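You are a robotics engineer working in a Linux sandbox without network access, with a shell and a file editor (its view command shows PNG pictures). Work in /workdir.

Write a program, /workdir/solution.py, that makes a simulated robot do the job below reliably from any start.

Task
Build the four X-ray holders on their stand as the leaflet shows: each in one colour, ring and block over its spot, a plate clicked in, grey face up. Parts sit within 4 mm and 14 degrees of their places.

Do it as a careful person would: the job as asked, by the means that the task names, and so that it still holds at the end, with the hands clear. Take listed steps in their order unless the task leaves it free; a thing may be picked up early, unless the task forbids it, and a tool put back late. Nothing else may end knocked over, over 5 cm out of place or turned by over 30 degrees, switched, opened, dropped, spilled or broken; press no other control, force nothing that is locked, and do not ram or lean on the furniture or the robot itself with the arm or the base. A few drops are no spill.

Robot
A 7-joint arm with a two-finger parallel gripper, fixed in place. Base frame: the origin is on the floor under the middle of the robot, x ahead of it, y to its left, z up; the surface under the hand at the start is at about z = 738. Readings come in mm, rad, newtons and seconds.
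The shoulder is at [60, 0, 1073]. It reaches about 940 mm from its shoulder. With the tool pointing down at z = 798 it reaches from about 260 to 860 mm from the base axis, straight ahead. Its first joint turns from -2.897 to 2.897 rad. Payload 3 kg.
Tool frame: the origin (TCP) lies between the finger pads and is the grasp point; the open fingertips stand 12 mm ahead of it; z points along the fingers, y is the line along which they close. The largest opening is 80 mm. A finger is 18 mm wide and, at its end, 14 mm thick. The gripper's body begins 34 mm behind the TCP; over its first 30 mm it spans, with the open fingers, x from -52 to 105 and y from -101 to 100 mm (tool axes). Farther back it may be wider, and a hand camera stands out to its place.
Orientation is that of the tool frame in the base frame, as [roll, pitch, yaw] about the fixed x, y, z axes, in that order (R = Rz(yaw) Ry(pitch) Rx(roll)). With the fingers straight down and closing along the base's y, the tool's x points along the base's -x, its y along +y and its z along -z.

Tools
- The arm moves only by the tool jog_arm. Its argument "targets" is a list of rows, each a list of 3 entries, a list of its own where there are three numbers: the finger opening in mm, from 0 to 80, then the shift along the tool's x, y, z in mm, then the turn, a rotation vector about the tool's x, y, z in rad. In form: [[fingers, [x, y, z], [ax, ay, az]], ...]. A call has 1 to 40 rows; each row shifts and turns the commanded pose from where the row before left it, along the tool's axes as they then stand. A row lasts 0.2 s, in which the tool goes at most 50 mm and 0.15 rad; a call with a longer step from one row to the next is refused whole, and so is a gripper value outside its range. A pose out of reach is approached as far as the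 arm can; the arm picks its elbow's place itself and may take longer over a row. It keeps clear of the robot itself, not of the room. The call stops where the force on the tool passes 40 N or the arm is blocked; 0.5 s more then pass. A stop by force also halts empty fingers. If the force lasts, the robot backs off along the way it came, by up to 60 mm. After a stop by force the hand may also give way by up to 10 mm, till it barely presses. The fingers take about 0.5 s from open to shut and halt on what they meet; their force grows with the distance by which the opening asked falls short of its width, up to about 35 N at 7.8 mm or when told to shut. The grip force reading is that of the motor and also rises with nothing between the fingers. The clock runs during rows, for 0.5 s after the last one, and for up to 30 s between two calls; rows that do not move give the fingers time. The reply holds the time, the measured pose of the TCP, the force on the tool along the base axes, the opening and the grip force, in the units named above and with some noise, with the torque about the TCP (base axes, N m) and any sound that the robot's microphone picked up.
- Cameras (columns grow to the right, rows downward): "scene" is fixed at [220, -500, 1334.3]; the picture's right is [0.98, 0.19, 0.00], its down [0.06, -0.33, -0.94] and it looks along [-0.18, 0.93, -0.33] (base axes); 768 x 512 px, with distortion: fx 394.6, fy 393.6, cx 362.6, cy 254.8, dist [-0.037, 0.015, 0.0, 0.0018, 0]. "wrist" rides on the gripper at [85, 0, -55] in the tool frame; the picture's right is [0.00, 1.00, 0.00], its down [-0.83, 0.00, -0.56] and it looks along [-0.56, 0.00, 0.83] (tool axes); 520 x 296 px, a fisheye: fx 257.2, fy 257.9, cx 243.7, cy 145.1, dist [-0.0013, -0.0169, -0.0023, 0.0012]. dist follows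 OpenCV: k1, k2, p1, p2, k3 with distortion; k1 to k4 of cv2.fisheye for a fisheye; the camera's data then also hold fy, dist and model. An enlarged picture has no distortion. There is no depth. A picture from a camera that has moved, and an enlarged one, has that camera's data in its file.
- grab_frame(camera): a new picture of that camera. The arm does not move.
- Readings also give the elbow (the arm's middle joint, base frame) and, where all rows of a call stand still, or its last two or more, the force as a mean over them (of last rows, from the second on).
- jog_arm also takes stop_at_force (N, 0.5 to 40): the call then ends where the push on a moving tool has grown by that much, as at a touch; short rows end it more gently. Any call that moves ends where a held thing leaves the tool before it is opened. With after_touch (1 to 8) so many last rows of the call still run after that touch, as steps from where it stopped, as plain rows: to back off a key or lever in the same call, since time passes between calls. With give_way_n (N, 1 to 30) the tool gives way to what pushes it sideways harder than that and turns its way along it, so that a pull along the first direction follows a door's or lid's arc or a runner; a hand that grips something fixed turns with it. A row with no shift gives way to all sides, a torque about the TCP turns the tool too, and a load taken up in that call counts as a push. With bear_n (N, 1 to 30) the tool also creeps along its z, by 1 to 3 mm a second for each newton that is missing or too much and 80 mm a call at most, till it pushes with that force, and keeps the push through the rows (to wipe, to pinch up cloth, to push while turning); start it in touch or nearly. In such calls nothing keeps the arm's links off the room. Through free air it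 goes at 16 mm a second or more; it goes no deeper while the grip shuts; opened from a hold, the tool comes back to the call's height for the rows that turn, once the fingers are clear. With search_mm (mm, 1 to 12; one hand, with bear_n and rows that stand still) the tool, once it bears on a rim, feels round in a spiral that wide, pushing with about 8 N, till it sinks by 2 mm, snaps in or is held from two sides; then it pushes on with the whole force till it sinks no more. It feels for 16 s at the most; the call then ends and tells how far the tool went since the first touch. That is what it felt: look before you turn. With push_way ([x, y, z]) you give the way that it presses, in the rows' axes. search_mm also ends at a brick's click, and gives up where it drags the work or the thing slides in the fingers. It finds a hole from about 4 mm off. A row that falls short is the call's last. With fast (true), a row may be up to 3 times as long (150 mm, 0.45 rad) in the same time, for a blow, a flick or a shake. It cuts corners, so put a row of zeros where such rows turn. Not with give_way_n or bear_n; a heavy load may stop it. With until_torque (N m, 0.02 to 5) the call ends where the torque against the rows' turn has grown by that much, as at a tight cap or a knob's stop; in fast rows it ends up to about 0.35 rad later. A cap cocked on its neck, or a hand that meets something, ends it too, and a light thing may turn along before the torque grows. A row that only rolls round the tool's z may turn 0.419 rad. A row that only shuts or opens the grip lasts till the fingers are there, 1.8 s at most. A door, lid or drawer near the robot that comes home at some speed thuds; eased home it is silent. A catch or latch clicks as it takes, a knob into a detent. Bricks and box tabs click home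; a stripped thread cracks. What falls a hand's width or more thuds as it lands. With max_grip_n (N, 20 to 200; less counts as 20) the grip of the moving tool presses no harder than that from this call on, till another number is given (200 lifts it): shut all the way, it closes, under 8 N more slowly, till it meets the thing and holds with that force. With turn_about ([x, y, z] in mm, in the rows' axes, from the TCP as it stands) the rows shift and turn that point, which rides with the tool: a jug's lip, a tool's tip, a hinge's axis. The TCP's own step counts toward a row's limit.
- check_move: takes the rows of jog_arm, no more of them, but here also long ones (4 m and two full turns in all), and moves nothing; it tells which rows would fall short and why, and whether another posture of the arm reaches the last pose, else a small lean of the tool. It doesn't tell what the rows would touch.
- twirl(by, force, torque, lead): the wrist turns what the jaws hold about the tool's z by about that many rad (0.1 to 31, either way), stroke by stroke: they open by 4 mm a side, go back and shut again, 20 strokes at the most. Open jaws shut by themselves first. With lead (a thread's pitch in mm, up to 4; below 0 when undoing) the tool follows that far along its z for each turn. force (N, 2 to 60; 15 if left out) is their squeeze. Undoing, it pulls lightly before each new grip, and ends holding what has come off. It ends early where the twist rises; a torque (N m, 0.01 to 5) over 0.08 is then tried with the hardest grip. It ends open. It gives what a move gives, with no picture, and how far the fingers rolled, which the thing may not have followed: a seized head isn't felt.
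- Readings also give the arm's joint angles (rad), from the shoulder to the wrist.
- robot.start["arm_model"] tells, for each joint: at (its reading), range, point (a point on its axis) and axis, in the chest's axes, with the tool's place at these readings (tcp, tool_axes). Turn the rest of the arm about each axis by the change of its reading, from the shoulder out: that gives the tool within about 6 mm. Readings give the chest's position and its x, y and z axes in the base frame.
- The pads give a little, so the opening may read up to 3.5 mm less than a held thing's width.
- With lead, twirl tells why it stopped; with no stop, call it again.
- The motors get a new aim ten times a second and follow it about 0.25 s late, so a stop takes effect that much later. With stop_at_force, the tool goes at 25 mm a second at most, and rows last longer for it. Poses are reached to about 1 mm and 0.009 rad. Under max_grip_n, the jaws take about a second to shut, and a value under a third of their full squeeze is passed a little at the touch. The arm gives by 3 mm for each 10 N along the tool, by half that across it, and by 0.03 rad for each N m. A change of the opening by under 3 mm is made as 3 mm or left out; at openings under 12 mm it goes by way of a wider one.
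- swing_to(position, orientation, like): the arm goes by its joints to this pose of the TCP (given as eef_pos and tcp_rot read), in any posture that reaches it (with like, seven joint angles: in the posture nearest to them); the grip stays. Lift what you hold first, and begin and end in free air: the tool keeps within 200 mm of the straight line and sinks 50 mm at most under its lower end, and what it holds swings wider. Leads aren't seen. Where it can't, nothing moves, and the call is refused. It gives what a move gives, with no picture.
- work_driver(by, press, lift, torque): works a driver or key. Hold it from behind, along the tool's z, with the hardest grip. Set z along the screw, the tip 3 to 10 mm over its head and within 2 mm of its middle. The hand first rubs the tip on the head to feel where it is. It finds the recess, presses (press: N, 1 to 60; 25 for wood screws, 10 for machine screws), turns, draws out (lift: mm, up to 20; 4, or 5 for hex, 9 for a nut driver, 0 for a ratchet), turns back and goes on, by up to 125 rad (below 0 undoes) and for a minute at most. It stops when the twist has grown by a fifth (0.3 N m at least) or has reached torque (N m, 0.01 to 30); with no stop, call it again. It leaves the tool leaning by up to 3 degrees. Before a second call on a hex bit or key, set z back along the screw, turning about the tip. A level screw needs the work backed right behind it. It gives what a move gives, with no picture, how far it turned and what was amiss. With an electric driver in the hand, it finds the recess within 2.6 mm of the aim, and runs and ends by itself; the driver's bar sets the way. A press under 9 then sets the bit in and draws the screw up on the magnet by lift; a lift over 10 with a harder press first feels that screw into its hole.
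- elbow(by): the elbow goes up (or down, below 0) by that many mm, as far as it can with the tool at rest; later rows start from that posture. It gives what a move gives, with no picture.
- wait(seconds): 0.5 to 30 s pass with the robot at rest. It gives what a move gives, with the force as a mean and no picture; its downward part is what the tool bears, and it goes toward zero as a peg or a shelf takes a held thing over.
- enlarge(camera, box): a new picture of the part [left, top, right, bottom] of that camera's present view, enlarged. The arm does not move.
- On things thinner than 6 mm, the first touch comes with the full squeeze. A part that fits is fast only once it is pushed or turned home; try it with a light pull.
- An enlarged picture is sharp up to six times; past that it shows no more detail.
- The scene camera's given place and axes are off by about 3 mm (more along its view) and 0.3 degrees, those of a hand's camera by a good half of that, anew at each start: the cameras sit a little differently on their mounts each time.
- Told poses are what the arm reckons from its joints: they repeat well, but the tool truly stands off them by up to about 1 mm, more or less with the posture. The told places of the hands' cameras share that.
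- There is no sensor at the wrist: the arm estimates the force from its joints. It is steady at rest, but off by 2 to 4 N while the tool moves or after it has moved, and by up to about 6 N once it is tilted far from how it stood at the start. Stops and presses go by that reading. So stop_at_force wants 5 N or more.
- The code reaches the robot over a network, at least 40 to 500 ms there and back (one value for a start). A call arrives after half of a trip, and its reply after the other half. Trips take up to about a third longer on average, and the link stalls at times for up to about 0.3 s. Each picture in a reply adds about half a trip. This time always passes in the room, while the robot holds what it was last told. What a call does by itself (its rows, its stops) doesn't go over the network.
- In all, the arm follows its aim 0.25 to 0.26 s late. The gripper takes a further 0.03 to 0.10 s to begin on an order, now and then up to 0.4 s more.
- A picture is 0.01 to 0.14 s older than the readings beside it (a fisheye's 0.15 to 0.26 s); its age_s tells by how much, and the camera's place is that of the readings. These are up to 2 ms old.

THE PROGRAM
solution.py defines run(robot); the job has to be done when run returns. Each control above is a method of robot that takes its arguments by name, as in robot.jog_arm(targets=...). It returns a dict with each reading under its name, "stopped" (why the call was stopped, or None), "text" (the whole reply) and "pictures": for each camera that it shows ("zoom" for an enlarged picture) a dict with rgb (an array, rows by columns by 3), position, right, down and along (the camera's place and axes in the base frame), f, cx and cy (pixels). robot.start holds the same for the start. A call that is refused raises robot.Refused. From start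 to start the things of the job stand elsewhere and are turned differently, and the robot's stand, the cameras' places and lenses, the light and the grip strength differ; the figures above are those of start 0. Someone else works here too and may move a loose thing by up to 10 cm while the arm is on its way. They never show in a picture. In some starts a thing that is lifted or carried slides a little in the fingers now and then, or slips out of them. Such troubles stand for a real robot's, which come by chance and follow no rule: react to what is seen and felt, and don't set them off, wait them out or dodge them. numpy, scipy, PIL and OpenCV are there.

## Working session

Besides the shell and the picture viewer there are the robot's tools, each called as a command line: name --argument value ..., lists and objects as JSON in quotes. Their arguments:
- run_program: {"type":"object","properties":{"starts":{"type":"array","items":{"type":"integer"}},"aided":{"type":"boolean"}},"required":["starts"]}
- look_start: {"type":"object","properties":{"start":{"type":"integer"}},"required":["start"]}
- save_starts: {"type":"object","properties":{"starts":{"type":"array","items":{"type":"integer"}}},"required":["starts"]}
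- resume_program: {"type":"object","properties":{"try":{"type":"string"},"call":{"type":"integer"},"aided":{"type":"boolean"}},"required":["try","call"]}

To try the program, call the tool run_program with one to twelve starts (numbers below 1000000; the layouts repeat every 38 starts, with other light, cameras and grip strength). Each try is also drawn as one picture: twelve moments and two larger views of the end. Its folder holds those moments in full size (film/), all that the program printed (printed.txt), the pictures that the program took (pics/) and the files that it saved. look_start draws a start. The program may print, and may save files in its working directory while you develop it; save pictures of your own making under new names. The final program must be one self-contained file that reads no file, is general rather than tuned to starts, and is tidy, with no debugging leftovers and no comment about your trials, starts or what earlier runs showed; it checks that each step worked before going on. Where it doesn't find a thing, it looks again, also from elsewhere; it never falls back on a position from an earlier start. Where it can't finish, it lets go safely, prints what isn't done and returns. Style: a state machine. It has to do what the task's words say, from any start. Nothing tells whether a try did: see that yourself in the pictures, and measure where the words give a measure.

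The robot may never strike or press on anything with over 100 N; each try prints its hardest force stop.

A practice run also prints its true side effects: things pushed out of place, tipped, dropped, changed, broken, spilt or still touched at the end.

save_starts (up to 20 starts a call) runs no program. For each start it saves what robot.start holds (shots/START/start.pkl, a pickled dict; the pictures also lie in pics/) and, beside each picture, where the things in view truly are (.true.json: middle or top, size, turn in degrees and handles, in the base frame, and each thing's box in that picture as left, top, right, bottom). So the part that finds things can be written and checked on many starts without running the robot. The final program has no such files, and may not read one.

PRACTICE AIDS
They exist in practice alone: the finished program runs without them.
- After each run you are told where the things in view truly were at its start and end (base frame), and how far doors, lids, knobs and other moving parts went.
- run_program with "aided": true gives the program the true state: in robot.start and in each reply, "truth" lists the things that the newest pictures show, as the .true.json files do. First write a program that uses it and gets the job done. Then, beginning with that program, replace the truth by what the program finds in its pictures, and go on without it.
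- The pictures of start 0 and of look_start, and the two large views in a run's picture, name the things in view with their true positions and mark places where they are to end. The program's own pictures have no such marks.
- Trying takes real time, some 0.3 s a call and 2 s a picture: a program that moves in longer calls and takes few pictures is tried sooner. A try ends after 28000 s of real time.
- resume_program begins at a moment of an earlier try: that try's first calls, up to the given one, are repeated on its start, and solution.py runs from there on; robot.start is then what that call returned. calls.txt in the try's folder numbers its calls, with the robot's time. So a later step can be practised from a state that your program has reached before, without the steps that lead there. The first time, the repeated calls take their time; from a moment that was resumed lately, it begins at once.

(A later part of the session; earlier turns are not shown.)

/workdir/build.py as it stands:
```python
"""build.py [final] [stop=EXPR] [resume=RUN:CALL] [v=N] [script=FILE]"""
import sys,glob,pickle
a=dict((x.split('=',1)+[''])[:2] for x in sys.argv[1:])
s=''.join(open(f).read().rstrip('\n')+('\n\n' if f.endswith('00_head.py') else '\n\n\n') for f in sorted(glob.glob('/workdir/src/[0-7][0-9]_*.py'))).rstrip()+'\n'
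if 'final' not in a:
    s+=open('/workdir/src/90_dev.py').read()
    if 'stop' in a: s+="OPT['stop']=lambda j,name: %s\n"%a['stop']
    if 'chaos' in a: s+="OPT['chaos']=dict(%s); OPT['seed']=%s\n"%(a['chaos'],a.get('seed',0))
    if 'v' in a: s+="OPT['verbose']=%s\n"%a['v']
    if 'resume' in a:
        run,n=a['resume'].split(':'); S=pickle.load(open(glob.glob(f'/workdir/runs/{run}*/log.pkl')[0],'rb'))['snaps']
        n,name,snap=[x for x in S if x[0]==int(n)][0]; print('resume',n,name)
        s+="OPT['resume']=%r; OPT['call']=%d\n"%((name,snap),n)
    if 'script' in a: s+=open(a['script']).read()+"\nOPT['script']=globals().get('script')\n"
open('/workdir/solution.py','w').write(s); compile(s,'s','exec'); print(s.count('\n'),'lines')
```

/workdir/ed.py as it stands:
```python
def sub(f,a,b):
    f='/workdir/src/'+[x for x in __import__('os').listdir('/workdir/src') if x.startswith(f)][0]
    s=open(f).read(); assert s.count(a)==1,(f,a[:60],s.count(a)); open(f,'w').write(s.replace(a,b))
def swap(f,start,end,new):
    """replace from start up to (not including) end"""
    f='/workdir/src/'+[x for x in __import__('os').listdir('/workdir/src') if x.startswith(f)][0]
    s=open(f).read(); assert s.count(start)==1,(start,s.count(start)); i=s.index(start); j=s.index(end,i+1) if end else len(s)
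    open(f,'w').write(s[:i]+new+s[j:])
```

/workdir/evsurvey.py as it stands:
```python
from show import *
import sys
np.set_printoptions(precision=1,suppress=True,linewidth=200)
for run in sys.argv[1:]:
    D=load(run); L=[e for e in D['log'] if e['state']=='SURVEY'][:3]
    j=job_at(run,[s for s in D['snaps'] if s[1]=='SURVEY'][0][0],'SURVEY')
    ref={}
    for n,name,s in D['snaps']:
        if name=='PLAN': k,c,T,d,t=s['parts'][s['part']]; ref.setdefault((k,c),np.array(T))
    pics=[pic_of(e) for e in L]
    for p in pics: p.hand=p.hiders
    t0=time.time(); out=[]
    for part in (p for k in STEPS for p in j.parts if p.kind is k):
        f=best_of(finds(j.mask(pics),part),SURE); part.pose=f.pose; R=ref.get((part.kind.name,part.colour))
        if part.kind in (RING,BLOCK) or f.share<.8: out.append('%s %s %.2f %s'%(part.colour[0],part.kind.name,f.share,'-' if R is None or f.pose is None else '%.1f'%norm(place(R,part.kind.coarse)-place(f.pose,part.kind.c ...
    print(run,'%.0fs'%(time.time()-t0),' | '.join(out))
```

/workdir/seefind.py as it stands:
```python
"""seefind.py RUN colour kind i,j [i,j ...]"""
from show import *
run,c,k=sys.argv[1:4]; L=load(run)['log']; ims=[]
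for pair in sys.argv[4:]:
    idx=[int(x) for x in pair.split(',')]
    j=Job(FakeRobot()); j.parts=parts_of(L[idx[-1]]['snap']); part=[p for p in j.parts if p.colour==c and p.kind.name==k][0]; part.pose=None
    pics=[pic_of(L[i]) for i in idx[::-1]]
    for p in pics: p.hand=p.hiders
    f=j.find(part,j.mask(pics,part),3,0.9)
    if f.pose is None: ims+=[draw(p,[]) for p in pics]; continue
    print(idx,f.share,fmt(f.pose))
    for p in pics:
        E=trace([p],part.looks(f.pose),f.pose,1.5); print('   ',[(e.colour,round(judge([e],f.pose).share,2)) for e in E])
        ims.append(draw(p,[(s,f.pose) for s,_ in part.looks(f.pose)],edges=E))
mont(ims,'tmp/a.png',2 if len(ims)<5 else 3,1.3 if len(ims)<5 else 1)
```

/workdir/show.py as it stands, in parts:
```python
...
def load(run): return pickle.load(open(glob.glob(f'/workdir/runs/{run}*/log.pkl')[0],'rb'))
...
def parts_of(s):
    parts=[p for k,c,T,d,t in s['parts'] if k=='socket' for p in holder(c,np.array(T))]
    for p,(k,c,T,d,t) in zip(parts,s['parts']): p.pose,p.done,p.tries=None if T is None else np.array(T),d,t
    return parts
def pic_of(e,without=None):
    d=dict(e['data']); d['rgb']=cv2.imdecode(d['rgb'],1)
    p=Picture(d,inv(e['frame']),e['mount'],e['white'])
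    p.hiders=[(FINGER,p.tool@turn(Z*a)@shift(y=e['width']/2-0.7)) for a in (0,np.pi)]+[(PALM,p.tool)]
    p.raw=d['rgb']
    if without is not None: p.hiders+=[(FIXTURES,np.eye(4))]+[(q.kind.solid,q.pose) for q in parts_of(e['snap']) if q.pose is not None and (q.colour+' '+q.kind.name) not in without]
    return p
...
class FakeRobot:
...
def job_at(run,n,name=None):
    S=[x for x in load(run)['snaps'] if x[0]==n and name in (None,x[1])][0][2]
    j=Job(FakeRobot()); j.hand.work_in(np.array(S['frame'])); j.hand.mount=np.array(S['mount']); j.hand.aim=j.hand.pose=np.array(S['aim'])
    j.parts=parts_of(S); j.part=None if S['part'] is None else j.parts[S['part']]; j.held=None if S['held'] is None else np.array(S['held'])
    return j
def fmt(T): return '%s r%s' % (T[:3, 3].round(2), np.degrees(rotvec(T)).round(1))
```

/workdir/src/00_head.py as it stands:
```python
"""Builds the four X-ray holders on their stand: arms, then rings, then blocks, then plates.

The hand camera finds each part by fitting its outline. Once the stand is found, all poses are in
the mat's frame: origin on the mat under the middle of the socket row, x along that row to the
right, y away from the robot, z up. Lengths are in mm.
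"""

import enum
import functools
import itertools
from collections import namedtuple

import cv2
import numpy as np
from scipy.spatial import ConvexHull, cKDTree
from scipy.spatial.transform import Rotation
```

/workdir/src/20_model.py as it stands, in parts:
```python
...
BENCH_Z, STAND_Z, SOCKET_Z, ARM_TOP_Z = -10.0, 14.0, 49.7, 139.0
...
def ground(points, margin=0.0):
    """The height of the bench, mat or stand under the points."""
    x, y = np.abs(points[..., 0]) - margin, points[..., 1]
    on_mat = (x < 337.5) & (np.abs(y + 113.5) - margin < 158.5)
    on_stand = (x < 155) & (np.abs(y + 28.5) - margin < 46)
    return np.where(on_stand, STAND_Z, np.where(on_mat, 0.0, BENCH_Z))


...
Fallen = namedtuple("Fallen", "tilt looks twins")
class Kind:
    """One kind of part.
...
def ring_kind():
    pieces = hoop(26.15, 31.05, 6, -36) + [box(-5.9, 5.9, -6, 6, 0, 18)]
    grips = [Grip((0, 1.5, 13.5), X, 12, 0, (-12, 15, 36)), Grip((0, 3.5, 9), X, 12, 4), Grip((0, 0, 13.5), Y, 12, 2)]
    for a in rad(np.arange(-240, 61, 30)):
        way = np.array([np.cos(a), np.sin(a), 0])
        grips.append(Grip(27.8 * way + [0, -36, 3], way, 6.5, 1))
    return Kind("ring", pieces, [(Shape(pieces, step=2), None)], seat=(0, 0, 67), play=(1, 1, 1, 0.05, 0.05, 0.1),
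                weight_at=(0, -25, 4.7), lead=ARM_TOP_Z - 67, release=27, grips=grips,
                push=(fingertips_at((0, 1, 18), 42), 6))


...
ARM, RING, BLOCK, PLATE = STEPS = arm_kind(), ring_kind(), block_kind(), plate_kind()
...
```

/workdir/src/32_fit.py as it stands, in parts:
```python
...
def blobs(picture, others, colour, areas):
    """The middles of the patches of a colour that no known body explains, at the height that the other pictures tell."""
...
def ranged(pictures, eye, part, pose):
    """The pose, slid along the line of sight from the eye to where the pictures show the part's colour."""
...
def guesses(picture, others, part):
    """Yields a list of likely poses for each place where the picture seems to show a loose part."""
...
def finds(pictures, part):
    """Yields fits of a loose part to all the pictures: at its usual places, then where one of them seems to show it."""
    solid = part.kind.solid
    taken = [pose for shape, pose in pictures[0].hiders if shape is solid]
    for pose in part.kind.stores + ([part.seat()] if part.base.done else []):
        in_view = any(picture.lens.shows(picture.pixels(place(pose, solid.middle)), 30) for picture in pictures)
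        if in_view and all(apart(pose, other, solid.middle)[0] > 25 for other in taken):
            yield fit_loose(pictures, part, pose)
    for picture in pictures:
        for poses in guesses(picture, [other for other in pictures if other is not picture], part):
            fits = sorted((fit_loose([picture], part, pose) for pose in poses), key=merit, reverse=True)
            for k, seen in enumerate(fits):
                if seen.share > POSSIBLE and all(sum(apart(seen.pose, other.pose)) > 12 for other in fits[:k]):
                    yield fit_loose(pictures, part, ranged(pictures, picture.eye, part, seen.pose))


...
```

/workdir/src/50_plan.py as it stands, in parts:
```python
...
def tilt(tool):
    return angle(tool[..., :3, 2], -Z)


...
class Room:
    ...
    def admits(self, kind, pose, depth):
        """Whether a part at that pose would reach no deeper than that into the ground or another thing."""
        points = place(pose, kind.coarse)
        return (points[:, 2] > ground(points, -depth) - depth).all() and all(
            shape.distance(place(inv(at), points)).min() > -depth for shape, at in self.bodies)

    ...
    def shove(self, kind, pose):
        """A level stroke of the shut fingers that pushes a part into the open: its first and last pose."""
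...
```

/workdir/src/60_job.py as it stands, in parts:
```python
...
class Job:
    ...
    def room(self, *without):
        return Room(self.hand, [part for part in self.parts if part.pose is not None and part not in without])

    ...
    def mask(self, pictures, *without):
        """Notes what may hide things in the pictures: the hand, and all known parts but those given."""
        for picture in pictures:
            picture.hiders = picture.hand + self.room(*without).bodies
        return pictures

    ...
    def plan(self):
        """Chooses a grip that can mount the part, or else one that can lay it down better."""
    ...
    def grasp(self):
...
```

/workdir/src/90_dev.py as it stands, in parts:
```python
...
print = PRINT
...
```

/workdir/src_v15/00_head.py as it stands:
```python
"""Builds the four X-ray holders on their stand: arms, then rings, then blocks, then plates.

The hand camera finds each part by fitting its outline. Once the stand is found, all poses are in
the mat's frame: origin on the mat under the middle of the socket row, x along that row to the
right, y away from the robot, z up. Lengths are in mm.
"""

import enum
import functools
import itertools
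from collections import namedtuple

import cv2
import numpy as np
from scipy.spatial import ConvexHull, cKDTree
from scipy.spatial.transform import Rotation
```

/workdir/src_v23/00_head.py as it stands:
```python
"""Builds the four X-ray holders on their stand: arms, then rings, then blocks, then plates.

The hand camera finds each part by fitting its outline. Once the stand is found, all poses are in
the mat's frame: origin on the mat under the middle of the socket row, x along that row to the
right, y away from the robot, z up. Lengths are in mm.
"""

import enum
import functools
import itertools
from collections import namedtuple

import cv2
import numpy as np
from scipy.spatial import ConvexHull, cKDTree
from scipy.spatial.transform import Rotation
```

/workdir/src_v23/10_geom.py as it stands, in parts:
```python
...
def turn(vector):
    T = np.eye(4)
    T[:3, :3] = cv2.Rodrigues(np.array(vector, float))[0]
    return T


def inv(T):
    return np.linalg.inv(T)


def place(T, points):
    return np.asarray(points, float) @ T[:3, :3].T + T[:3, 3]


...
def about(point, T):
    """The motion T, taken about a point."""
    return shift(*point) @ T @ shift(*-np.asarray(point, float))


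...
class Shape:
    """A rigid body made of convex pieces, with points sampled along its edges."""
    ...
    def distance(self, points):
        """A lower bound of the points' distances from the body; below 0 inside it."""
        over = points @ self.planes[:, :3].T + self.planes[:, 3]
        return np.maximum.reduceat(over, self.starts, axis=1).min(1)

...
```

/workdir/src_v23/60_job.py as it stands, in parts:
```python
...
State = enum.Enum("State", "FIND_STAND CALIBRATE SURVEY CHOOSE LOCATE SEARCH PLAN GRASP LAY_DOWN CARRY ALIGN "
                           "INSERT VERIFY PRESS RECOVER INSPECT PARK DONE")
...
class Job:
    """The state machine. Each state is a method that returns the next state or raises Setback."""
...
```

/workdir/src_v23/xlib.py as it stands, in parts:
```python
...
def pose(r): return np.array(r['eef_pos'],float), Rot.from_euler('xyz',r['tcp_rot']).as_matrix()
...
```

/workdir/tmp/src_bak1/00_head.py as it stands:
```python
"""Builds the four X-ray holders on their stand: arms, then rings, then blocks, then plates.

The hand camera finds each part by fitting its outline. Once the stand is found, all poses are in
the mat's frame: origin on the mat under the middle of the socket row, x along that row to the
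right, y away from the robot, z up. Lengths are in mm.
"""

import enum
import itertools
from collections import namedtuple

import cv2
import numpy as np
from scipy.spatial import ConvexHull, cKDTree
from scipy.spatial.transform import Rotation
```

```bash
cd /workdir && ./py chain.py
```

```text
block [-0.96  0.   -0.27] 0 c107 rel [-0.06 -0.91 -0.4 ] land [-0.   -0.49 -0.87] drop 0.6 reltilt 39 tilt 56 pad [ 13. -35.  32.] dir [-0.59 -0.81  0.  ] w 2.6499999999999986 2.5s
block [-0.96  0.   -0.27] 90 c79 rel [-0.26 -0.27 -0.93] land [-0.   -0.49 -0.87] drop 0.0 reltilt 46 tilt 14 pad [13.  0. 12.] dir [-0.87  0.   -0.5 ] w 12 0.3s
block [-0.96  0.   -0.27] 180 c99 rel [-0.11 -0.87 -0.48] land [-0.   -0.49 -0.87] drop 0.0 reltilt 58 tilt 33 pad [ 6.  1. 16.] dir [-0.87 -0.5   0.  ] w 33.0 0.3s
block [-0.96  0.   -0.27] 270 c99 rel [-0.11 -0.87 -0.48] land [-0.   -0.49 -0.87] drop 0.0 reltilt 58 tilt 33 pad [ 6.  1. 16.] dir [-0.87 -0.5   0.  ] w 33.0 0.3s
block [-0.94  0.33 -0.  ] 0 c135 rel [-0.29 -0.84 -0.46] land [-0.   -0.49 -0.87] drop 0.0 reltilt 57 tilt 38 pad [ 6.  0. 16.] dir [-0.95 -0.31  0.  ] w 33.0 0.3s
block [-0.94  0.33 -0.  ] 90 c79 rel [-0.26 -0.27 -0.93] land [-0.   -0.49 -0.87] drop 0.0 reltilt 46 tilt 35 pad [13.  0. 12.] dir [-0.87  0.   -0.5 ] w 12 0.3s
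block [-0.94  0.33 -0.  ] 180 c106 rel [-0.22 -0.84 -0.5 ] land [-0.   -0.49 -0.87] drop 0.0 reltilt 53 tilt 50 pad [ 6.  1. 16.] dir [-0.87 -0.5   0.  ] w 33.0 0.3s
block [-0.94  0.33 -0.  ] 270 c106 rel [-0.22 -0.84 -0.5 ] land [-0.   -0.49 -0.87] drop 0.0 reltilt 53 tilt 50 pad [ 6.  1. 16.] dir [-0.87 -0.5   0.  ] w 33.0 0.3s
block [-0.   -0.49 -0.87] 0 FINAL tilt 29 pad [ 0.  1. 22.] dir [ 0.  0. -1.] w 22 0.2s
block [-0.   -0.49 -0.87] 90 FINAL tilt 29 pad [ 0.  1. 22.] dir [ 0.  0. -1.] w 22 0.2s
block [-0.   -0.49 -0.87] 180 FINAL tilt 35 pad [ 0.  1. 22.] dir [ 0.    0.1  -0.99] w 22 0.2s
block [-0.   -0.49 -0.87] 270 c8 rel [-0.   -0.49 -0.87] land [-0.   -0.49 -0.87] drop 0.0 reltilt 1 tilt 1 pad [ 0.  2. 22.] dir [ 0.   -0.5  -0.87] w 22 0.3s
block [-0.    0.27  0.96] 0 c127 rel [0. 1. 0.] land [0. 1. 0.] drop 0.0 reltilt 18 tilt 57 pad [ 0. -4.  6.] dir [0.   0.95 0.31] w 22 0.4s
block [-0.    0.27  0.96] 90 c127 rel [0. 1. 0.] land [0. 1. 0.] drop 0.0 reltilt 18 tilt 57 pad [ 0. -4.  6.] dir [0.   0.95 0.31] w 22 0.4s
block [-0.    0.27  0.96] 180 c113 rel [ 0.05 -1.   -0.06] land [-0.   -0.49 -0.87] drop 0.0 reltilt 70 tilt 39 pad [0. 1. 6.] dir [ 0.   -0.41  0.91] w 22 0.3s
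block [-0.    0.27  0.96] 270 c109 rel [ 0.05 -1.   -0.06] land [-0.   -0.49 -0.87] drop 0.0 reltilt 58 tilt 51 pad [ 0.  2. 20.] dir [ 0.   -0.59  0.81] w 22 0.3s
block [0. 1. 0.] 0 c43 rel [ 0.01 -0.08 -1.  ] land [-0.   -0.49 -0.87] drop 0.0 reltilt 41 tilt 54 pad [  0. -35.  30.] dir [ 0.    0.59 -0.81] w 30 0.2s
block [0. 1. 0.] 90 c36 rel [-0.03 -0.2  -0.98] land [-0.   -0.49 -0.87] drop 0.0 reltilt 36 tilt 66 pad [  0. -37.  33.] dir [ 0.    0.41 -0.91] w 30 0.2s
block [0. 1. 0.] 180 c59 rel [ 0.04  0.   -1.  ] land [-0.   -0.49 -0.87] drop 0.0 reltilt 60 tilt 30 pad [  0. -34.  31.] dir [ 0.    0.87 -0.5 ] w 30 0.2s
block [0. 1. 0.] 270 c43 rel [ 0.01 -0.08 -1.  ] land [-0.   -0.49 -0.87] drop 0.0 reltilt 41 tilt 54 pad [  0. -35.  30.] dir [ 0.    0.59 -0.81] w 30 0.3s
block [0.94 0.33 0.  ] 0 c111 rel [ 0.24 -0.11 -0.96] land [-0.   -0.49 -0.87] drop 0.1 reltilt 46 tilt 35 pad [-8.  0.  9.] dir [ 0.87  0.   -0.5 ] w 12 0.3s
block [0.94 0.33 0.  ] 90 c112 rel [ 0.2  -0.86 -0.47] land [-0.   -0.49 -0.87] drop 0.0 reltilt 53 tilt 50 pad [-6.  1. 16.] dir [ 0.87 -0.5   0.  ] w 33.0 0.3s
block [0.94 0.33 0.  ] 180 c129 rel [0. 1. 0.] land [0. 1. 0.] drop 0.0 reltilt 24 tilt 46 pad [-13. -37.  32.] dir [0.41 0.91 0.  ] w 2.6499999999999986 0.3s
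block [0.94 0.33 0.  ] 270 c112 rel [ 0.2  -0.86 -0.47] land [-0.   -0.49 -0.87] drop 0.0 reltilt 53 tilt 50 pad [-6.  1. 16.] dir [ 0.87 -0.5   0.  ] w 33.0 0.3s
block [ 0.96  0.   -0.27] 0 c102 rel [ 0.01 -0.89 -0.45] land [-0.   -0.49 -0.87] drop 0.3 reltilt 63 tilt 33 pad [-6.  1. 16.] dir [ 0.87 -0.5   0.  ] w 33.0 0.4s
block [ 0.96  0.   -0.27] 90 c82 rel [-0.03 -0.85 -0.52] land [-0.   -0.49 -0.87] drop 0.0 reltilt 48 tilt 56 pad [-6.  1. 16.] dir [ 0.59 -0.81  0.  ] w 33.0 0.3s
block [ 0.96  0.   -0.27] 180 c117 rel [ 0.2  -0.86 -0.47] land [-0.   -0.49 -0.87] drop 0.2 reltilt 63 tilt 24 pad [-6.  0. 16.] dir [ 0.95 -0.31  0.  ] w 33.0 0.3s
block [ 0.96  0.   -0.27] 270 c90 rel [ 0.15 -0.83 -0.54] land [-0.   -0.49 -0.87] drop 0.0 reltilt 48 tilt 44 pad [-6.  1. 16.] dir [ 0.74 -0.67  0.  ] w 33.0 0.3s
ring [-0.78  0.63 -0.  ] 0 c14 rel [-0.05  0.04 -1.  ] land [-0. -0. -1.] drop 0.0 reltilt 32 tilt 55 pad [-16. -59.  11.] dir [-0.51  0.29 -0.81] w 6.5 1.8s
ring [-0.78  0.63 -0.  ] 90 c14 rel [-0.05  0.04 -1.  ] land [-0. -0. -1.] drop 0.0 reltilt 32 tilt 55 pad [-16. -59.  11.] dir [-0.51  0.29 -0.81] w 6.5 0.3s
ring [-0.78  0.63 -0.  ] 180 c15 rel [-0. -0. -1.] land [-0. -0. -1.] drop 0.0 reltilt 48 tilt 46 pad [ 24. -21.  12.] dir [-0.37  0.64 -0.67] w 6.5 0.3s
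ring [-0.78  0.63 -0.  ] 270 c22 rel [-0.11  0.16 -0.98] land [-0. -0. -1.] drop 0.4 reltilt 37 tilt 46 pad [ 24. -21.  12.] dir [-0.37  0.64 -0.67] w 6.5 0.3s
ring [ 0.   -0.19  0.98] 0 c182 rel [ 0.31 -0.9  -0.32] land [-0. -0. -1.] drop 0.0 reltilt 61 tilt 39 pad [ 25. -23.  -6.] dir [ 0.37 -0.64  0.67] w 6.5 0.3s
ring [ 0.   -0.19  0.98] 90 c176 rel [-0.02 -0.94 -0.33] land [-0. -0. -1.] drop 0.8 reltilt 61 tilt 37 pad [ 28. -37.  -7.] dir [ 0.   -0.74  0.67] w 6.5 0.4s
ring [ 0.   -0.19  0.98] 180 c110 rel [ 0.01 -0.89 -0.45] land [-0. -0. -1.] drop 0.0 reltilt 57 tilt 49 pad [0. 4. 0.] dir [ 0.   -0.87  0.5 ] w 12 0.3s
ring [ 0.   -0.19  0.98] 270 c107 rel [ 0.08 -0.87 -0.49] land [-0. -0. -1.] drop 0.0 reltilt 60 tilt 49 pad [0. 5. 8.] dir [ 0.   -0.87  0.5 ] w 12 0.3s
ring [-0. -0. -1.] 0 FINAL tilt 6 pad [ 0.  1. 15.] dir [ 0.    0.1  -0.99] w 12 0.3s
ring [-0. -0. -1.] 90 FINAL tilt 6 pad [ 0.  1. 15.] dir [ 0.    0.1  -0.99] w 12 0.3s
ring [-0. -0. -1.] 180 FINAL tilt 6 pad [ 0.  1. 15.] dir [ 0.    0.1  -0.99] w 12 0.3s
ring [-0. -0. -1.] 270 FINAL tilt 6 pad [ 0.  1. 15.] dir [ 0.    0.1  -0.99] w 12 0.3s
ring [0.78 0.63 0.  ] 0 c15 rel [-0. -0. -1.] land [-0. -0. -1.] drop 0.0 reltilt 48 tilt 46 pad [-24. -21.  12.] dir [ 0.37  0.64 -0.67] w 6.5 0.3s
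ring [0.78 0.63 0.  ] 90 c15 rel [-0. -0. -1.] land [-0. -0. -1.] drop 0.0 reltilt 48 tilt 43 pad [ 15. -60.  12.] dir [ 0.64  0.37 -0.67] w 6.5 0.3s
ring [0.78 0.63 0.  ] 180 c15 rel [ 0.06  0.08 -1.  ] land [-0. -0. -1.] drop 0.0 reltilt 31 tilt 57 pad [-23. -20.  11.] dir [ 0.29  0.51 -0.81] w 6.5 0.3s
ring [0.78 0.63 0.  ] 270 c24 rel [ 0.14  0.05 -0.99] land [-0. -0. -1.] drop 0.0 reltilt 52 tilt 31 pad [-15. -12.  12.] dir [ 0.75  0.43 -0.5 ] w 6.5 0.3s
plate [-0. -0. -1.] 0 FINAL tilt 0 pad [0. 0. 6.] dir [ 0.  0. -1.] w 33 0.6s
plate [-0. -0. -1.] 90 FINAL tilt 0 pad [0. 0. 6.] dir [ 0.  0. -1.] w 33 0.3s
plate [-0. -0. -1.] 180 FINAL tilt 0 pad [0. 0. 6.] dir [ 0.  0. -1.] w 33 0.3s
plate [-0. -0. -1.] 270 FINAL tilt 0 pad [0. 0. 6.] dir [ 0.  0. -1.] w 33 0.3s
plate [0. 0. 1.] 0 c386 rel [ 0.09  0.98 -0.19] land [ 0.  0. -1.] drop 23.1 reltilt 71 tilt 30 pad [ 0.  4. -9.] dir [0.   0.5  0.87] w 33 1.2s
plate [0. 0. 1.] 90 c415 rel [ 0.09  0.98 -0.19] land [ 0.  0. -1.] drop 31.1 reltilt 53 tilt 48 pad [  0.   1. -10.] dir [0.   0.74 0.67] w 33 0.8s
plate [0. 0. 1.] 180 c386 rel [ 0.09  0.98 -0.19] land [ 0.  0. -1.] drop 23.1 reltilt 71 tilt 30 pad [ 0.  4. -9.] dir [0.   0.5  0.87] w 33 0.7s
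plate [0. 0. 1.] 270 c415 rel [ 0.09  0.98 -0.19] land [ 0.  0. -1.] drop 31.1 reltilt 53 tilt 48 pad [  0.   1. -10.] dir [0.   0.74 0.67] w 33 0.8s
arm [0.   1.   0.06] 0 FINAL tilt 51 pad [ 0. -9. 67.] dir [ 0.    0.67 -0.74] w 4 1.4s
arm [0.   1.   0.06] 90 FINAL tilt 51 pad [  0.  -9. 108.] dir [ 0.    0.67 -0.74] w 4 0.8s
arm [0.   1.   0.06] 180 c13 rel [-0.    1.    0.06] land [-0.    1.    0.06] drop 0.0 reltilt 2 tilt 3 pad [ 0. -1. 47.] dir [0.   0.99 0.1 ] w 13 1.9s
arm [0.   1.   0.06] 270 FINAL tilt 51 pad [ 0. -9. 67.] dir [ 0.    0.67 -0.74] w 4 0.8s
arm [ 0.   1.  -0.1] 0 FINAL tilt 36 pad [  0.  -1. 110.] dir [ 0.    0.74 -0.67] w 4 0.8s
arm [ 0.   1.  -0.1] 90 FINAL tilt 48 pad [  0.  -1. 110.] dir [ 0.    0.59 -0.81] w 4 0.8s
arm [ 0.   1.  -0.1] 180 c19 rel [-0.01  1.   -0.04] land [-0.    1.    0.06] drop 0.0 reltilt 4 tilt 0 pad [  0.  -1. 109.] dir [ 0.    0.99 -0.1 ] w 4 1.1s
arm [ 0.   1.  -0.1] 270 FINAL tilt 42 pad [ 0. -1. 81.] dir [ 0.    0.67 -0.74] w 4 0.8s
```

```bash
cd /workdir && sed -i 's/f=best_of(finds(j.mask(pics),part),SURE)/f=j.find(part,j.mask(pics),8,0.8)/' evsurvey.py && sed -i 's/if part.kind in (RING,BLOCK) or f.share<.8:/if part.kind in (RING,BLOCK) or f.share<.75 or not part.is_stored(f.pose):/' evsurvey.py && ./py evsurvey.py 014_start0 015_start1 015_start2 015_start3 024_start4 024_start5
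cat > tmp/d2.py <<'E'
from show import *
np.set_printoptions(precision=2,suppress=True,linewidth=200)
for run,n in (('024_start5',1133),('024_start4',916),('024_start4',936)):
    j=job_at(run,n,'PLAN'); t0=time.time(); print(j.part,fmt(j.part.pose))
    s=j.plan(); print(s,time.time()-t0)
    if s is State.GRASP: print(j.pick.cost,j.pick.opening,tilt(j.pick.pose@j.pick.grasp.tool),j.pick.grasp.final)
    t0=time.time(); st=j.room(j.part).shove(j.part.kind,j.part.pose); print(st and [fmt(x) for x in st],time.time()-t0)
E
./py tmp/d2.py; ./py seefind.py 024_start5 teal ring 143,144
```

```text
the green holder's plate [  94.41 -136.16    6.88] r[ -0.2 -18.9   1.2]
State.SHOVE 4.170113563537598
['[ 129.91 -156.66   24.3 ] r[-116.4  116.4   20.5]', '[ 115.19 -148.16   24.3 ] r[-116.4  116.4   20.5]'] 4.889881134033203
the purple holder's plate [ 267.86 -145.81    0.35] r[  -2.2 -179.9    1.3]
State.GRASP 1.3590812683105469
598.0789253599169 47 0.8639101183638251 False
None 0.1258838176727295
the purple holder's plate [ 188.72 -231.52    1.24] r[ 29.1 176.   -1.8]
State.GRASP 1.5519111156463623
600.3042213206662 57 1.989363361724519 False
['[ 152.98 -241.1    12.8 ] r[-23.5 178.5   0. ]', '[ 169.4 -236.7   12.8] r[-23.5 178.5   0. ]'] 0.07936835289001465Traceback (most recent call last):
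  File "/workdir/evsurvey.py", line 6, in <module>
    j=job_at(run,[s for s in D['snaps'] if s[1]=='SURVEY'][0][0],'SURVEY')
                 ~~~~~~~~~~~~~~~~~~~~~~~~~~~~~~~~~~~~~~~~~^^^
IndexError: list index out of range
```

View /workdir/tmp/a.png

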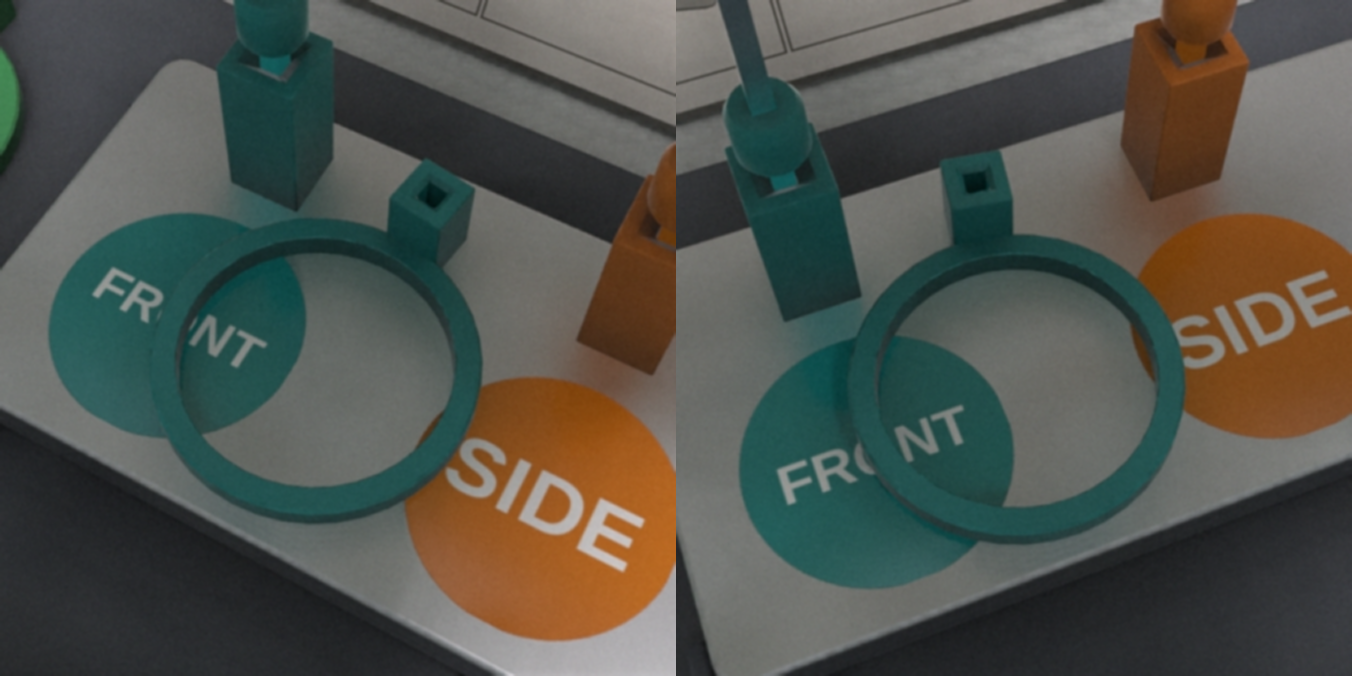

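```bash
cd /workdir && cat > dbgfind.py <<'E'
"""dbgfind.py RUN colour kind i,j"""
from show import *
np.set_printoptions(precision=2,suppress=True,linewidth=200)
run,c,k=sys.argv[1:4]; L=load(run)['log']
for pair in sys.argv[4:]:
    idx=[int(x) for x in pair.split(',')]
    j=Job(FakeRobot()); j.parts=parts_of(L[idx[-1]]['snap']); part=[p for p in j.parts if p.colour==c and p.kind.name==k][0]; part.pose=None
    pics=[pic_of(L[i]) for i in idx[::-1]]
    for p in pics: p.hand=p.hiders
    j.mask(pics,part); room=j.room(part)
    if part.kind is not PLATE:
        for p in pics: print('blobs',list(blobs(p,[o for o in pics if o is not p],c,(50,6000))))
    for f in finds(pics,part):
        pts=place(f.pose,part.kind.coarse)
        print(idx,round(f.share,2),f.length,fmt(f.pose),place(f.pose,part.kind.solid.middle),room.admits(part.kind,f.pose,3),(pts[:,2]-ground(pts,-3)).min().round(1),[float(round(shape.distance(place(inv(at), pts)).min(),1)) for shape,at in room.bodies if shape.distance(place(inv(at), pts)).min()<1])
E
./py dbgfind.py 024_start5 teal ring 143,144; grep -n "pics \[14[34]" runs/024_start5/detail.txt;  ./py evsurvey.py 015_start1 015_start2 015_start3 024_start4 024_start5
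```

```text
blobs [array([-85.13,  -9.8 ,  21.  ]), array([-78.04, -62.72,  21.  ])]
blobs [array([-87.1 , -10.52,  21.  ]), array([-83.4 , -63.51,  21.  ])]
[143, 144] 0.18 256 [-117.73    0.1    65.14] r[-5.6 -2.6 -3.2] [-119.86  -29.28   77.04] True 50.3 [-3.0]
[143, 144] 0.84 354 [-81.05  -1.25  19.65] r[ -16.7 -179.1   -1. ] [-86.7  -31.09  10.31] False -12.4 [0.2, 0.2]
[143, 144] 0.85 329 [-112.5   -10.6    20.02] r[  66.7 -166.6   -0.9] [-91.61 -32.61  10.63] False -12.1 [-4.2, 0.3]
[143, 144] 0.85 355 [-81.02  -1.26  19.67] r[ -16.8 -179.    -1. ] [-86.7  -31.09  10.34] False -12.4 [0.3, 0.3]
399:    fit teal ring pics [143, 144] x1 share 0.92 n365 [-82.22  -0.96  13.45] r[ 0.2  0.6 -8.8]
015_start1 19s t ring 0.86 1.0 | o ring 0.72 0.6 | p ring 0.87 69.0 | g ring 0.91 0.4 | t block 0.87 4.9 | o block 0.82 2.4 | p block 0.84 1.5 | g block 0.94 2.4
015_start2 23s t ring 0.86 1.2 | o ring 0.71 1.7 | p ring 0.79 1.1 | g ring 0.92 1.1 | t block 0.00 - | o block 0.92 0.9 | p block 0.85 2.0 | g block 0.90 3.3
015_start3 24s t ring 0.84 0.9 | o ring 0.72 84.3 | p ring 0.91 9.1 | g ring 0.75 3.2 | t block 0.00 - | o block 0.88 1.7 | p block 0.81 0.7 | g block 0.00 -
024_start4 27s t ring 0.84 2.7 | o ring 0.71 0.3 | p ring 0.75 7.0 | g ring 0.91 - | t block 0.00 - | o block 0.96 2.4 | p block 0.85 1.6 | g block 0.86 -
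024_start5 23s t ring 0.80 1.6 | o ring 0.71 2.3 | p ring 0.87 - | g ring 0.90 2.1 | t block 0.00 - | o block 0.96 3.6 | p block 0.82 - | g block 0.95 2.8
```

```bash
cd /workdir && grep -A20 "^SURVEY" runs/024_start4/detail.txt | head -22; ./py dbgfind.py 024_start4 teal block 6,7,8; ./py dbgfind.py 015_start3 green block 6,7,8; ./py show.py 024_start4 6-8 2 1 raw
```

```text
SURVEY  calls 16-73 t118 cpu 27.6
    fit teal arm pics [6] x4 share 0.96 n162 [ -50.06 -133.54   -0.18] r[-0.2 -0.  -0. ]
    fit teal arm pics [6, 7, 8] x1 share 0.90 n323 [ -49.78 -133.36   -0.66] r[-0.2 -0.  -0. ]
    fit orange arm pics [6] x4 share 0.95 n160 [ -49.84 -208.32   -0.04] r[-0.1 -0.2 -0. ]
    fit orange arm pics [6, 7, 8] x1 share 0.94 n297 [ -49.79 -208.39   -0.28] r[-0.2 -0.1 -0. ]
    fit purple arm pics [6] x4 share 0.87 n153 [-115.09 -133.34   -0.13] r[-0. -0.  0.]
    fit purple arm pics [6, 7, 8] x1 share 0.83 n315 [-114.81 -133.19   -0.53] r[-0.1 -0.1  0. ]
    fit green arm pics [6] x4 share 0.93 n135 [-114.96 -208.26   -0.04] r[ 0.1 -0.1 -0. ]
    fit green arm pics [6, 7, 8] x1 share 0.92 n287 [-114.87 -208.33   -0.22] r[-0.2  0.1 -0. ]
    fit teal ring pics [7] x16 share 0.79 n216 [208.28  11.94  -0.17] r[-0.6  0.3  0.1]
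    fit teal ring pics [6, 7, 8] x1 share 0.84 n337 [208.33  13.38  -1.91] r[0.6 0.2 0.1]
    fit orange ring pics [6] x8 share 0.67 n215 [-300.31   11.     -0.21] r[-0.4 -0.   0.7]
    fit orange ring pics [6, 7, 8] x11 share 0.71 n342 [-300.14   11.47   -0.52] r[-0.2 -0.3  0.2]
    fit orange ring pics [7] x8 share 0.41 n176 [ 228.04 -259.29   15.54] r[107.1  99.1 -90.2]
    fit orange ring pics [8] x16 share 0.78 n130 [-300.     11.72   -0.23] r[-0.1  0.2 -0.1]
    fit purple ring pics [6] x8 share 0.48 n200 [-250.97 -236.68   61.96] r[53.7 50.2 46.6]
    fit purple ring pics [7] x6 share 0.77 n207 [ 361.7  -117.88   -9.94] r[  1.   -0.3 164.9]
    fit purple ring pics [6, 7, 8] x5 share 0.76 n215 [ 370.89 -118.65   -4.11] r[179.2  -1.5  -0.3]
    fit purple ring pics [8] x8 share 0.32 n56 [-239.32 -222.62   19.45] r[ 66.1 160.7  16.1]
    fit green ring pics [6] x15 share 0.88 n216 [-199.24    7.74   -0.45] r[ -0.8  -0.1 -14.7]
    fit green ring pics [6, 7, 8] x2 share 0.91 n340 [-199.28    8.37   -1.23] r[ -0.7  -0.2 -14.5]
blobs [array([205.42, -41.7 ,   7.  ]), array([ -49.48, -131.43,   50.  ]), array([ -56.26, -110.51,    7.  ])]
blobs [array([ 385.46, -171.28,   -3.  ]), array([208.1 , -20.36,   7.  ])]
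blobs [array([ -49.14, -133.72,   50.  ]), array([ -29.98, -118.29,    7.  ])]
[6, 7, 8] 0.51 277 [ 373.22 -183.26  -34.5 ] r[ 14.   28.9 122.7] [ 399.94 -164.16  -29.6 ] False -27.2 []
[6, 7, 8] 0.56 262 [ 367.08 -185.96  -26.22] r[-89.1  42.1 -55.2] [ 382.58 -171.66   -0.57] False -26.0 []
blobs [array([-206.69,  -28.53,    7.  ]), array([252.13, 187.25,  -3.  ])]
blobs []
blobs [array([-314.87, -182.1 ,    7.  ]), array([-207.17,  -22.09,    7.  ])]
[6, 7, 8] 0.32 355 [-210.64   18.95   53.41] r[ 67.2 120.6   3.1] [-219.1    -2.54   29.55] True -2.4 []
[6, 7, 8] 0.32 308 [-218.16   40.91   22.35] r[ 43.6 118.8 -26.2] [-224.91    9.83   12.84] False -12.5 []
[6, 7, 8] 0.27 368 [-174.45  -14.77   26.36] r[ 34.8 -49.2 -85.5] [-205.74  -12.45   15.49] False -6.2 []
[6, 7, 8] 0.74 275 [-298.3  -198.39  -17.41] r[  15.8  -29.8 -131.8] [-321.99 -175.61  -12.68] False -20.5 []
[6, 7, 8] 0.45 281 [-298.15 -198.1     3.63] r[-149.1  -64.4   11.5] [-321.52 -176.3    -5.35] False -29.6 []
[6, 7, 8] 0.68 290 [-299.28 -197.63  -27.58] r[   1.4   -1.5 -134.4] [-319.26 -178.3    -9.42] False -27.8 []
```

View /workdir/tmp/a.png

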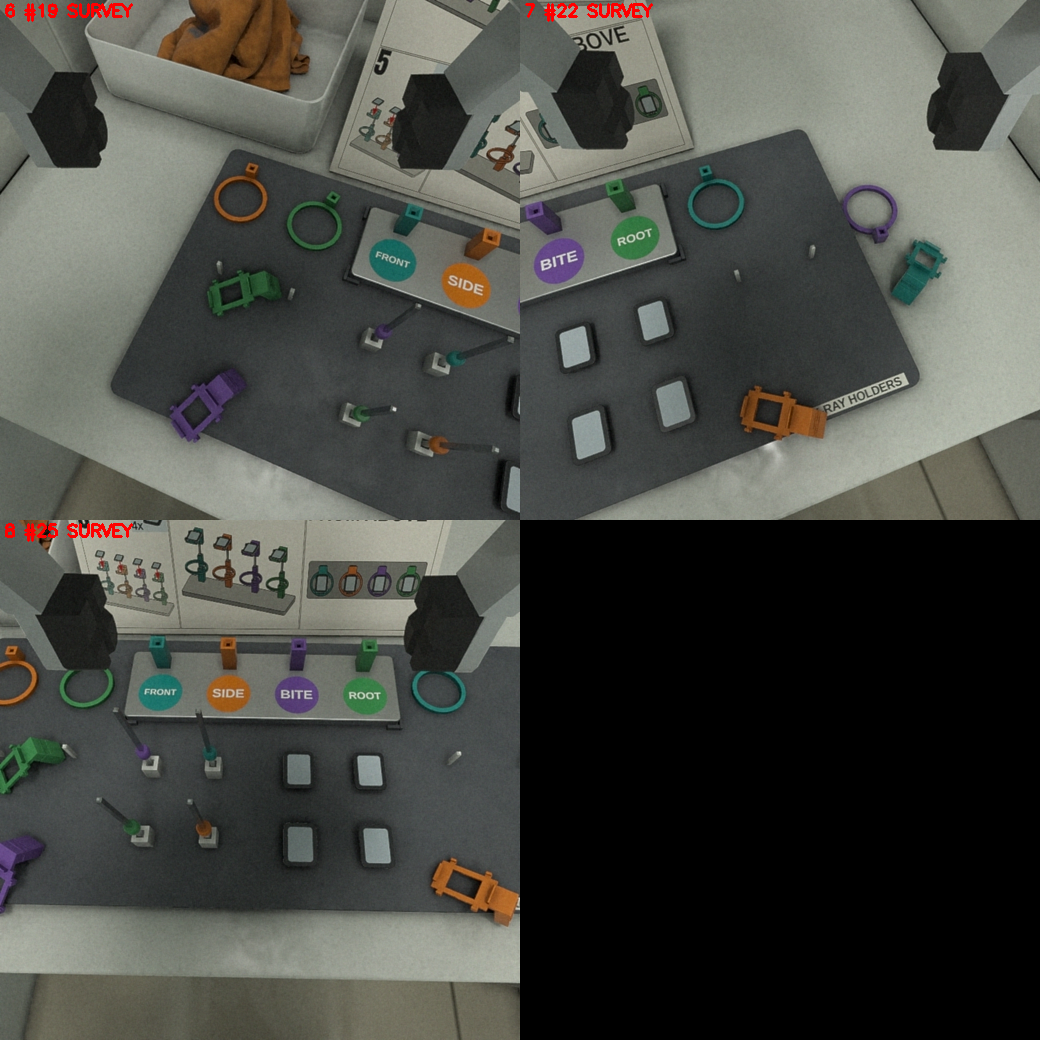

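```bash
cd /workdir && grep -A60 "^SURVEY" runs/024_start4/detail.txt | grep "teal block"; python3 - <<'E'
from ed import *
sub('32','''        for poses in guesses(picture, [other for other in pictures if other is not picture], part):''','''        others = [other for other in pictures if other is not picture]
        for poses in guesses(picture, others, part):''')
sub('32','ranged(pictures, picture.eye, part, seen.pose)','ranged(others, picture.eye, part, seen.pose)')
sub('20','''                weight_at=(0, -25, 4.7), lead=ARM_TOP_Z - 67, release=27, grips=grips,
''','''                fallen=Fallen(90, looks, [about((0, -36, 3), turn(Y * np.pi))]),
                weight_at=(0, -25, 4.7), lead=ARM_TOP_Z - 67, release=27, grips=grips,
''')
sub('20','''    return Kind("ring", pieces, [(Shape(pieces, step=2), None)], seat''','''    looks = [(Shape(pieces, step=2), None)]
    return Kind("ring", pieces, looks, seat''')
E
./py dbgfind.py 024_start4 teal block 6,7,8; ./py dbgfind.py 015_start3 green block 6,7,8;./py dbgfind.py 024_start5 teal ring 143,144;  ./py evsurvey.py 015_start1 015_start2 015_start3 024_start4 024_start5
```

```text
    fit teal block pics [7] x3 share 0.83 n275 [ 359.05 -188.91   -7.05] r[ 15.4  32.  121.7]
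    fit teal block pics [6, 7, 8] x2 share 0.56 n262 [ 367.08 -185.96  -26.22] r[-89.1  42.1 -55.2]
    fit teal block pics [23, 24] x1 share 0.24 n505 [ 365.07 -186.01  -25.46] r[-90.3  45.  -49.6]
    fit teal block pics [24] x5 share 1.00 n255 [ 360.02 -187.38   -8.73] r[ 16.4  31.2 122.1]
    fit teal block pics [24, 23] x1 share 0.99 n524 [ 360.05 -188.18   -7.43] r[ 16.6  31.5 122.2]
blobs [array([205.42, -41.7 ,   7.  ]), array([ -49.48, -131.43,   50.  ]), array([ -56.26, -110.51,    7.  ])]
blobs [array([ 385.46, -171.28,   -3.  ]), array([208.1 , -20.36,   7.  ])]
blobs [array([ -49.14, -133.72,   50.  ]), array([ -29.98, -118.29,    7.  ])]
[6, 7, 8] 0.83 275 [ 359.21 -188.87   -7.22] r[ 15.4  32.  121.8] [ 386.16 -169.76   -3.92] True -0.3 []
[6, 7, 8] 0.61 263 [ 355.   -190.6     0.45] r[-88.5  42.1 -54.1] [ 370.45 -176.58   26.28] True 1.0 []
blobs [array([-206.69,  -28.53,    7.  ]), array([252.13, 187.25,  -3.  ])]
blobs []
blobs [array([-314.87, -182.1 ,    7.  ]), array([-207.17,  -22.09,    7.  ])]
[6, 7, 8] 0.32 355 [-210.64   18.95   53.41] r[ 67.2 120.6   3.1] [-219.1    -2.54   29.55] True -2.4 []
[6, 7, 8] 0.32 308 [-218.16   40.91   22.35] r[ 43.6 118.8 -26.2] [-224.91    9.83   12.84] False -12.5 []
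[6, 7, 8] 0.24 373 [-172.35  -14.47   28.85] r[ 33.1 -49.5 -82.9] [-203.82  -13.51   18.29] False -3.7 []
[6, 7, 8] 0.89 281 [-292.33 -203.38    3.21] r[  14.3  -33.8 -130. ] [-316.29 -180.62    6.46] True 0.3 []
[6, 7, 8] 0.54 278 [-290.19 -204.65   32.46] r[-150.4  -65.    11.3] [-313.46 -183.08   22.69] True -1.0 []
[6, 7, 8] 0.53 293 [-291.56 -204.14   -0.51] r[  -1.3   -0.7 -132.7] [-311.36 -185.3    18.35] True -0.7 []
blobs [array([-85.13,  -9.8 ,  21.  ]), array([-78.04, -62.72,  21.  ])]
blobs [array([-87.1 , -10.52,  21.  ]), array([-83.4 , -63.51,  21.  ])]
[143, 144] 0.18 256 [-117.73    0.1    65.14] r[-5.6 -2.6 -3.2] [-119.86  -29.28   77.04] True 50.3 [-3.0]
[143, 144] 0.92 363 [-82.18  -0.97  13.49] r[ 0.3  0.4 -8.8] [-86.8  -31.12  22.35] True -0.9 [0.1, 0.5]
[143, 144] 0.84 350 [-113.23  -11.23   13.86] r[ 0.6  0.2 45.1] [-91.6  -32.82  22.54] False -0.9 [-4.9, 0.2]
[143, 144] 0.93 364 [-82.18  -0.98  13.5 ] r[ 0.3  0.4 -8.9] [-86.81 -31.13  22.38] True -0.9 [0.0, 0.5]
[143, 144] 0.81 348 [-113.25  -11.15   13.52] r[ 0.5 -0.  45.2] [-91.6  -32.69  22.26] False -1.1 [-5.0, 0.3]
015_start1 21s t ring 0.86 1.0 | o ring 0.72 0.6 | p ring 0.96 0.5 | g ring 0.91 0.4 | t block 0.61 48.1 | o block 0.82 2.4 | p block 0.86 1.0 | g block 0.94 1.1
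015_start2 26s t ring 0.86 1.2 | o ring 0.71 1.4 | p ring 0.79 1.1 | g ring 0.92 1.1 | t block 0.69 1.0 | o block 0.92 0.9 | p block 0.85 2.0 | g block 0.91 2.5
015_start3 25s t ring 0.84 0.9 | o ring 0.72 84.3 | p ring 0.91 7.4 | g ring 0.81 2.9 | t block 0.88 1.3 | o block 0.88 1.7 | p block 0.81 4.2 | g block 0.89 0.5
024_start4 26s t ring 0.84 2.7 | o ring 0.71 1.0 | p ring 0.77 5.8 | g ring 0.91 - | t block 0.83 1.3 | o block 0.96 2.4 | p block 0.82 0.5 | g block 0.85 -
024_start5 23s t ring 0.80 1.6 | o ring 0.71 2.3 | p ring 0.86 - | g ring 0.90 2.1 | t block 0.74 3.3 | o block 0.96 3.6 | p block 0.82 - | g block 0.95 3.4
```

```bash
cd /workdir && python3 build.py
```

```text
1796 lines
```

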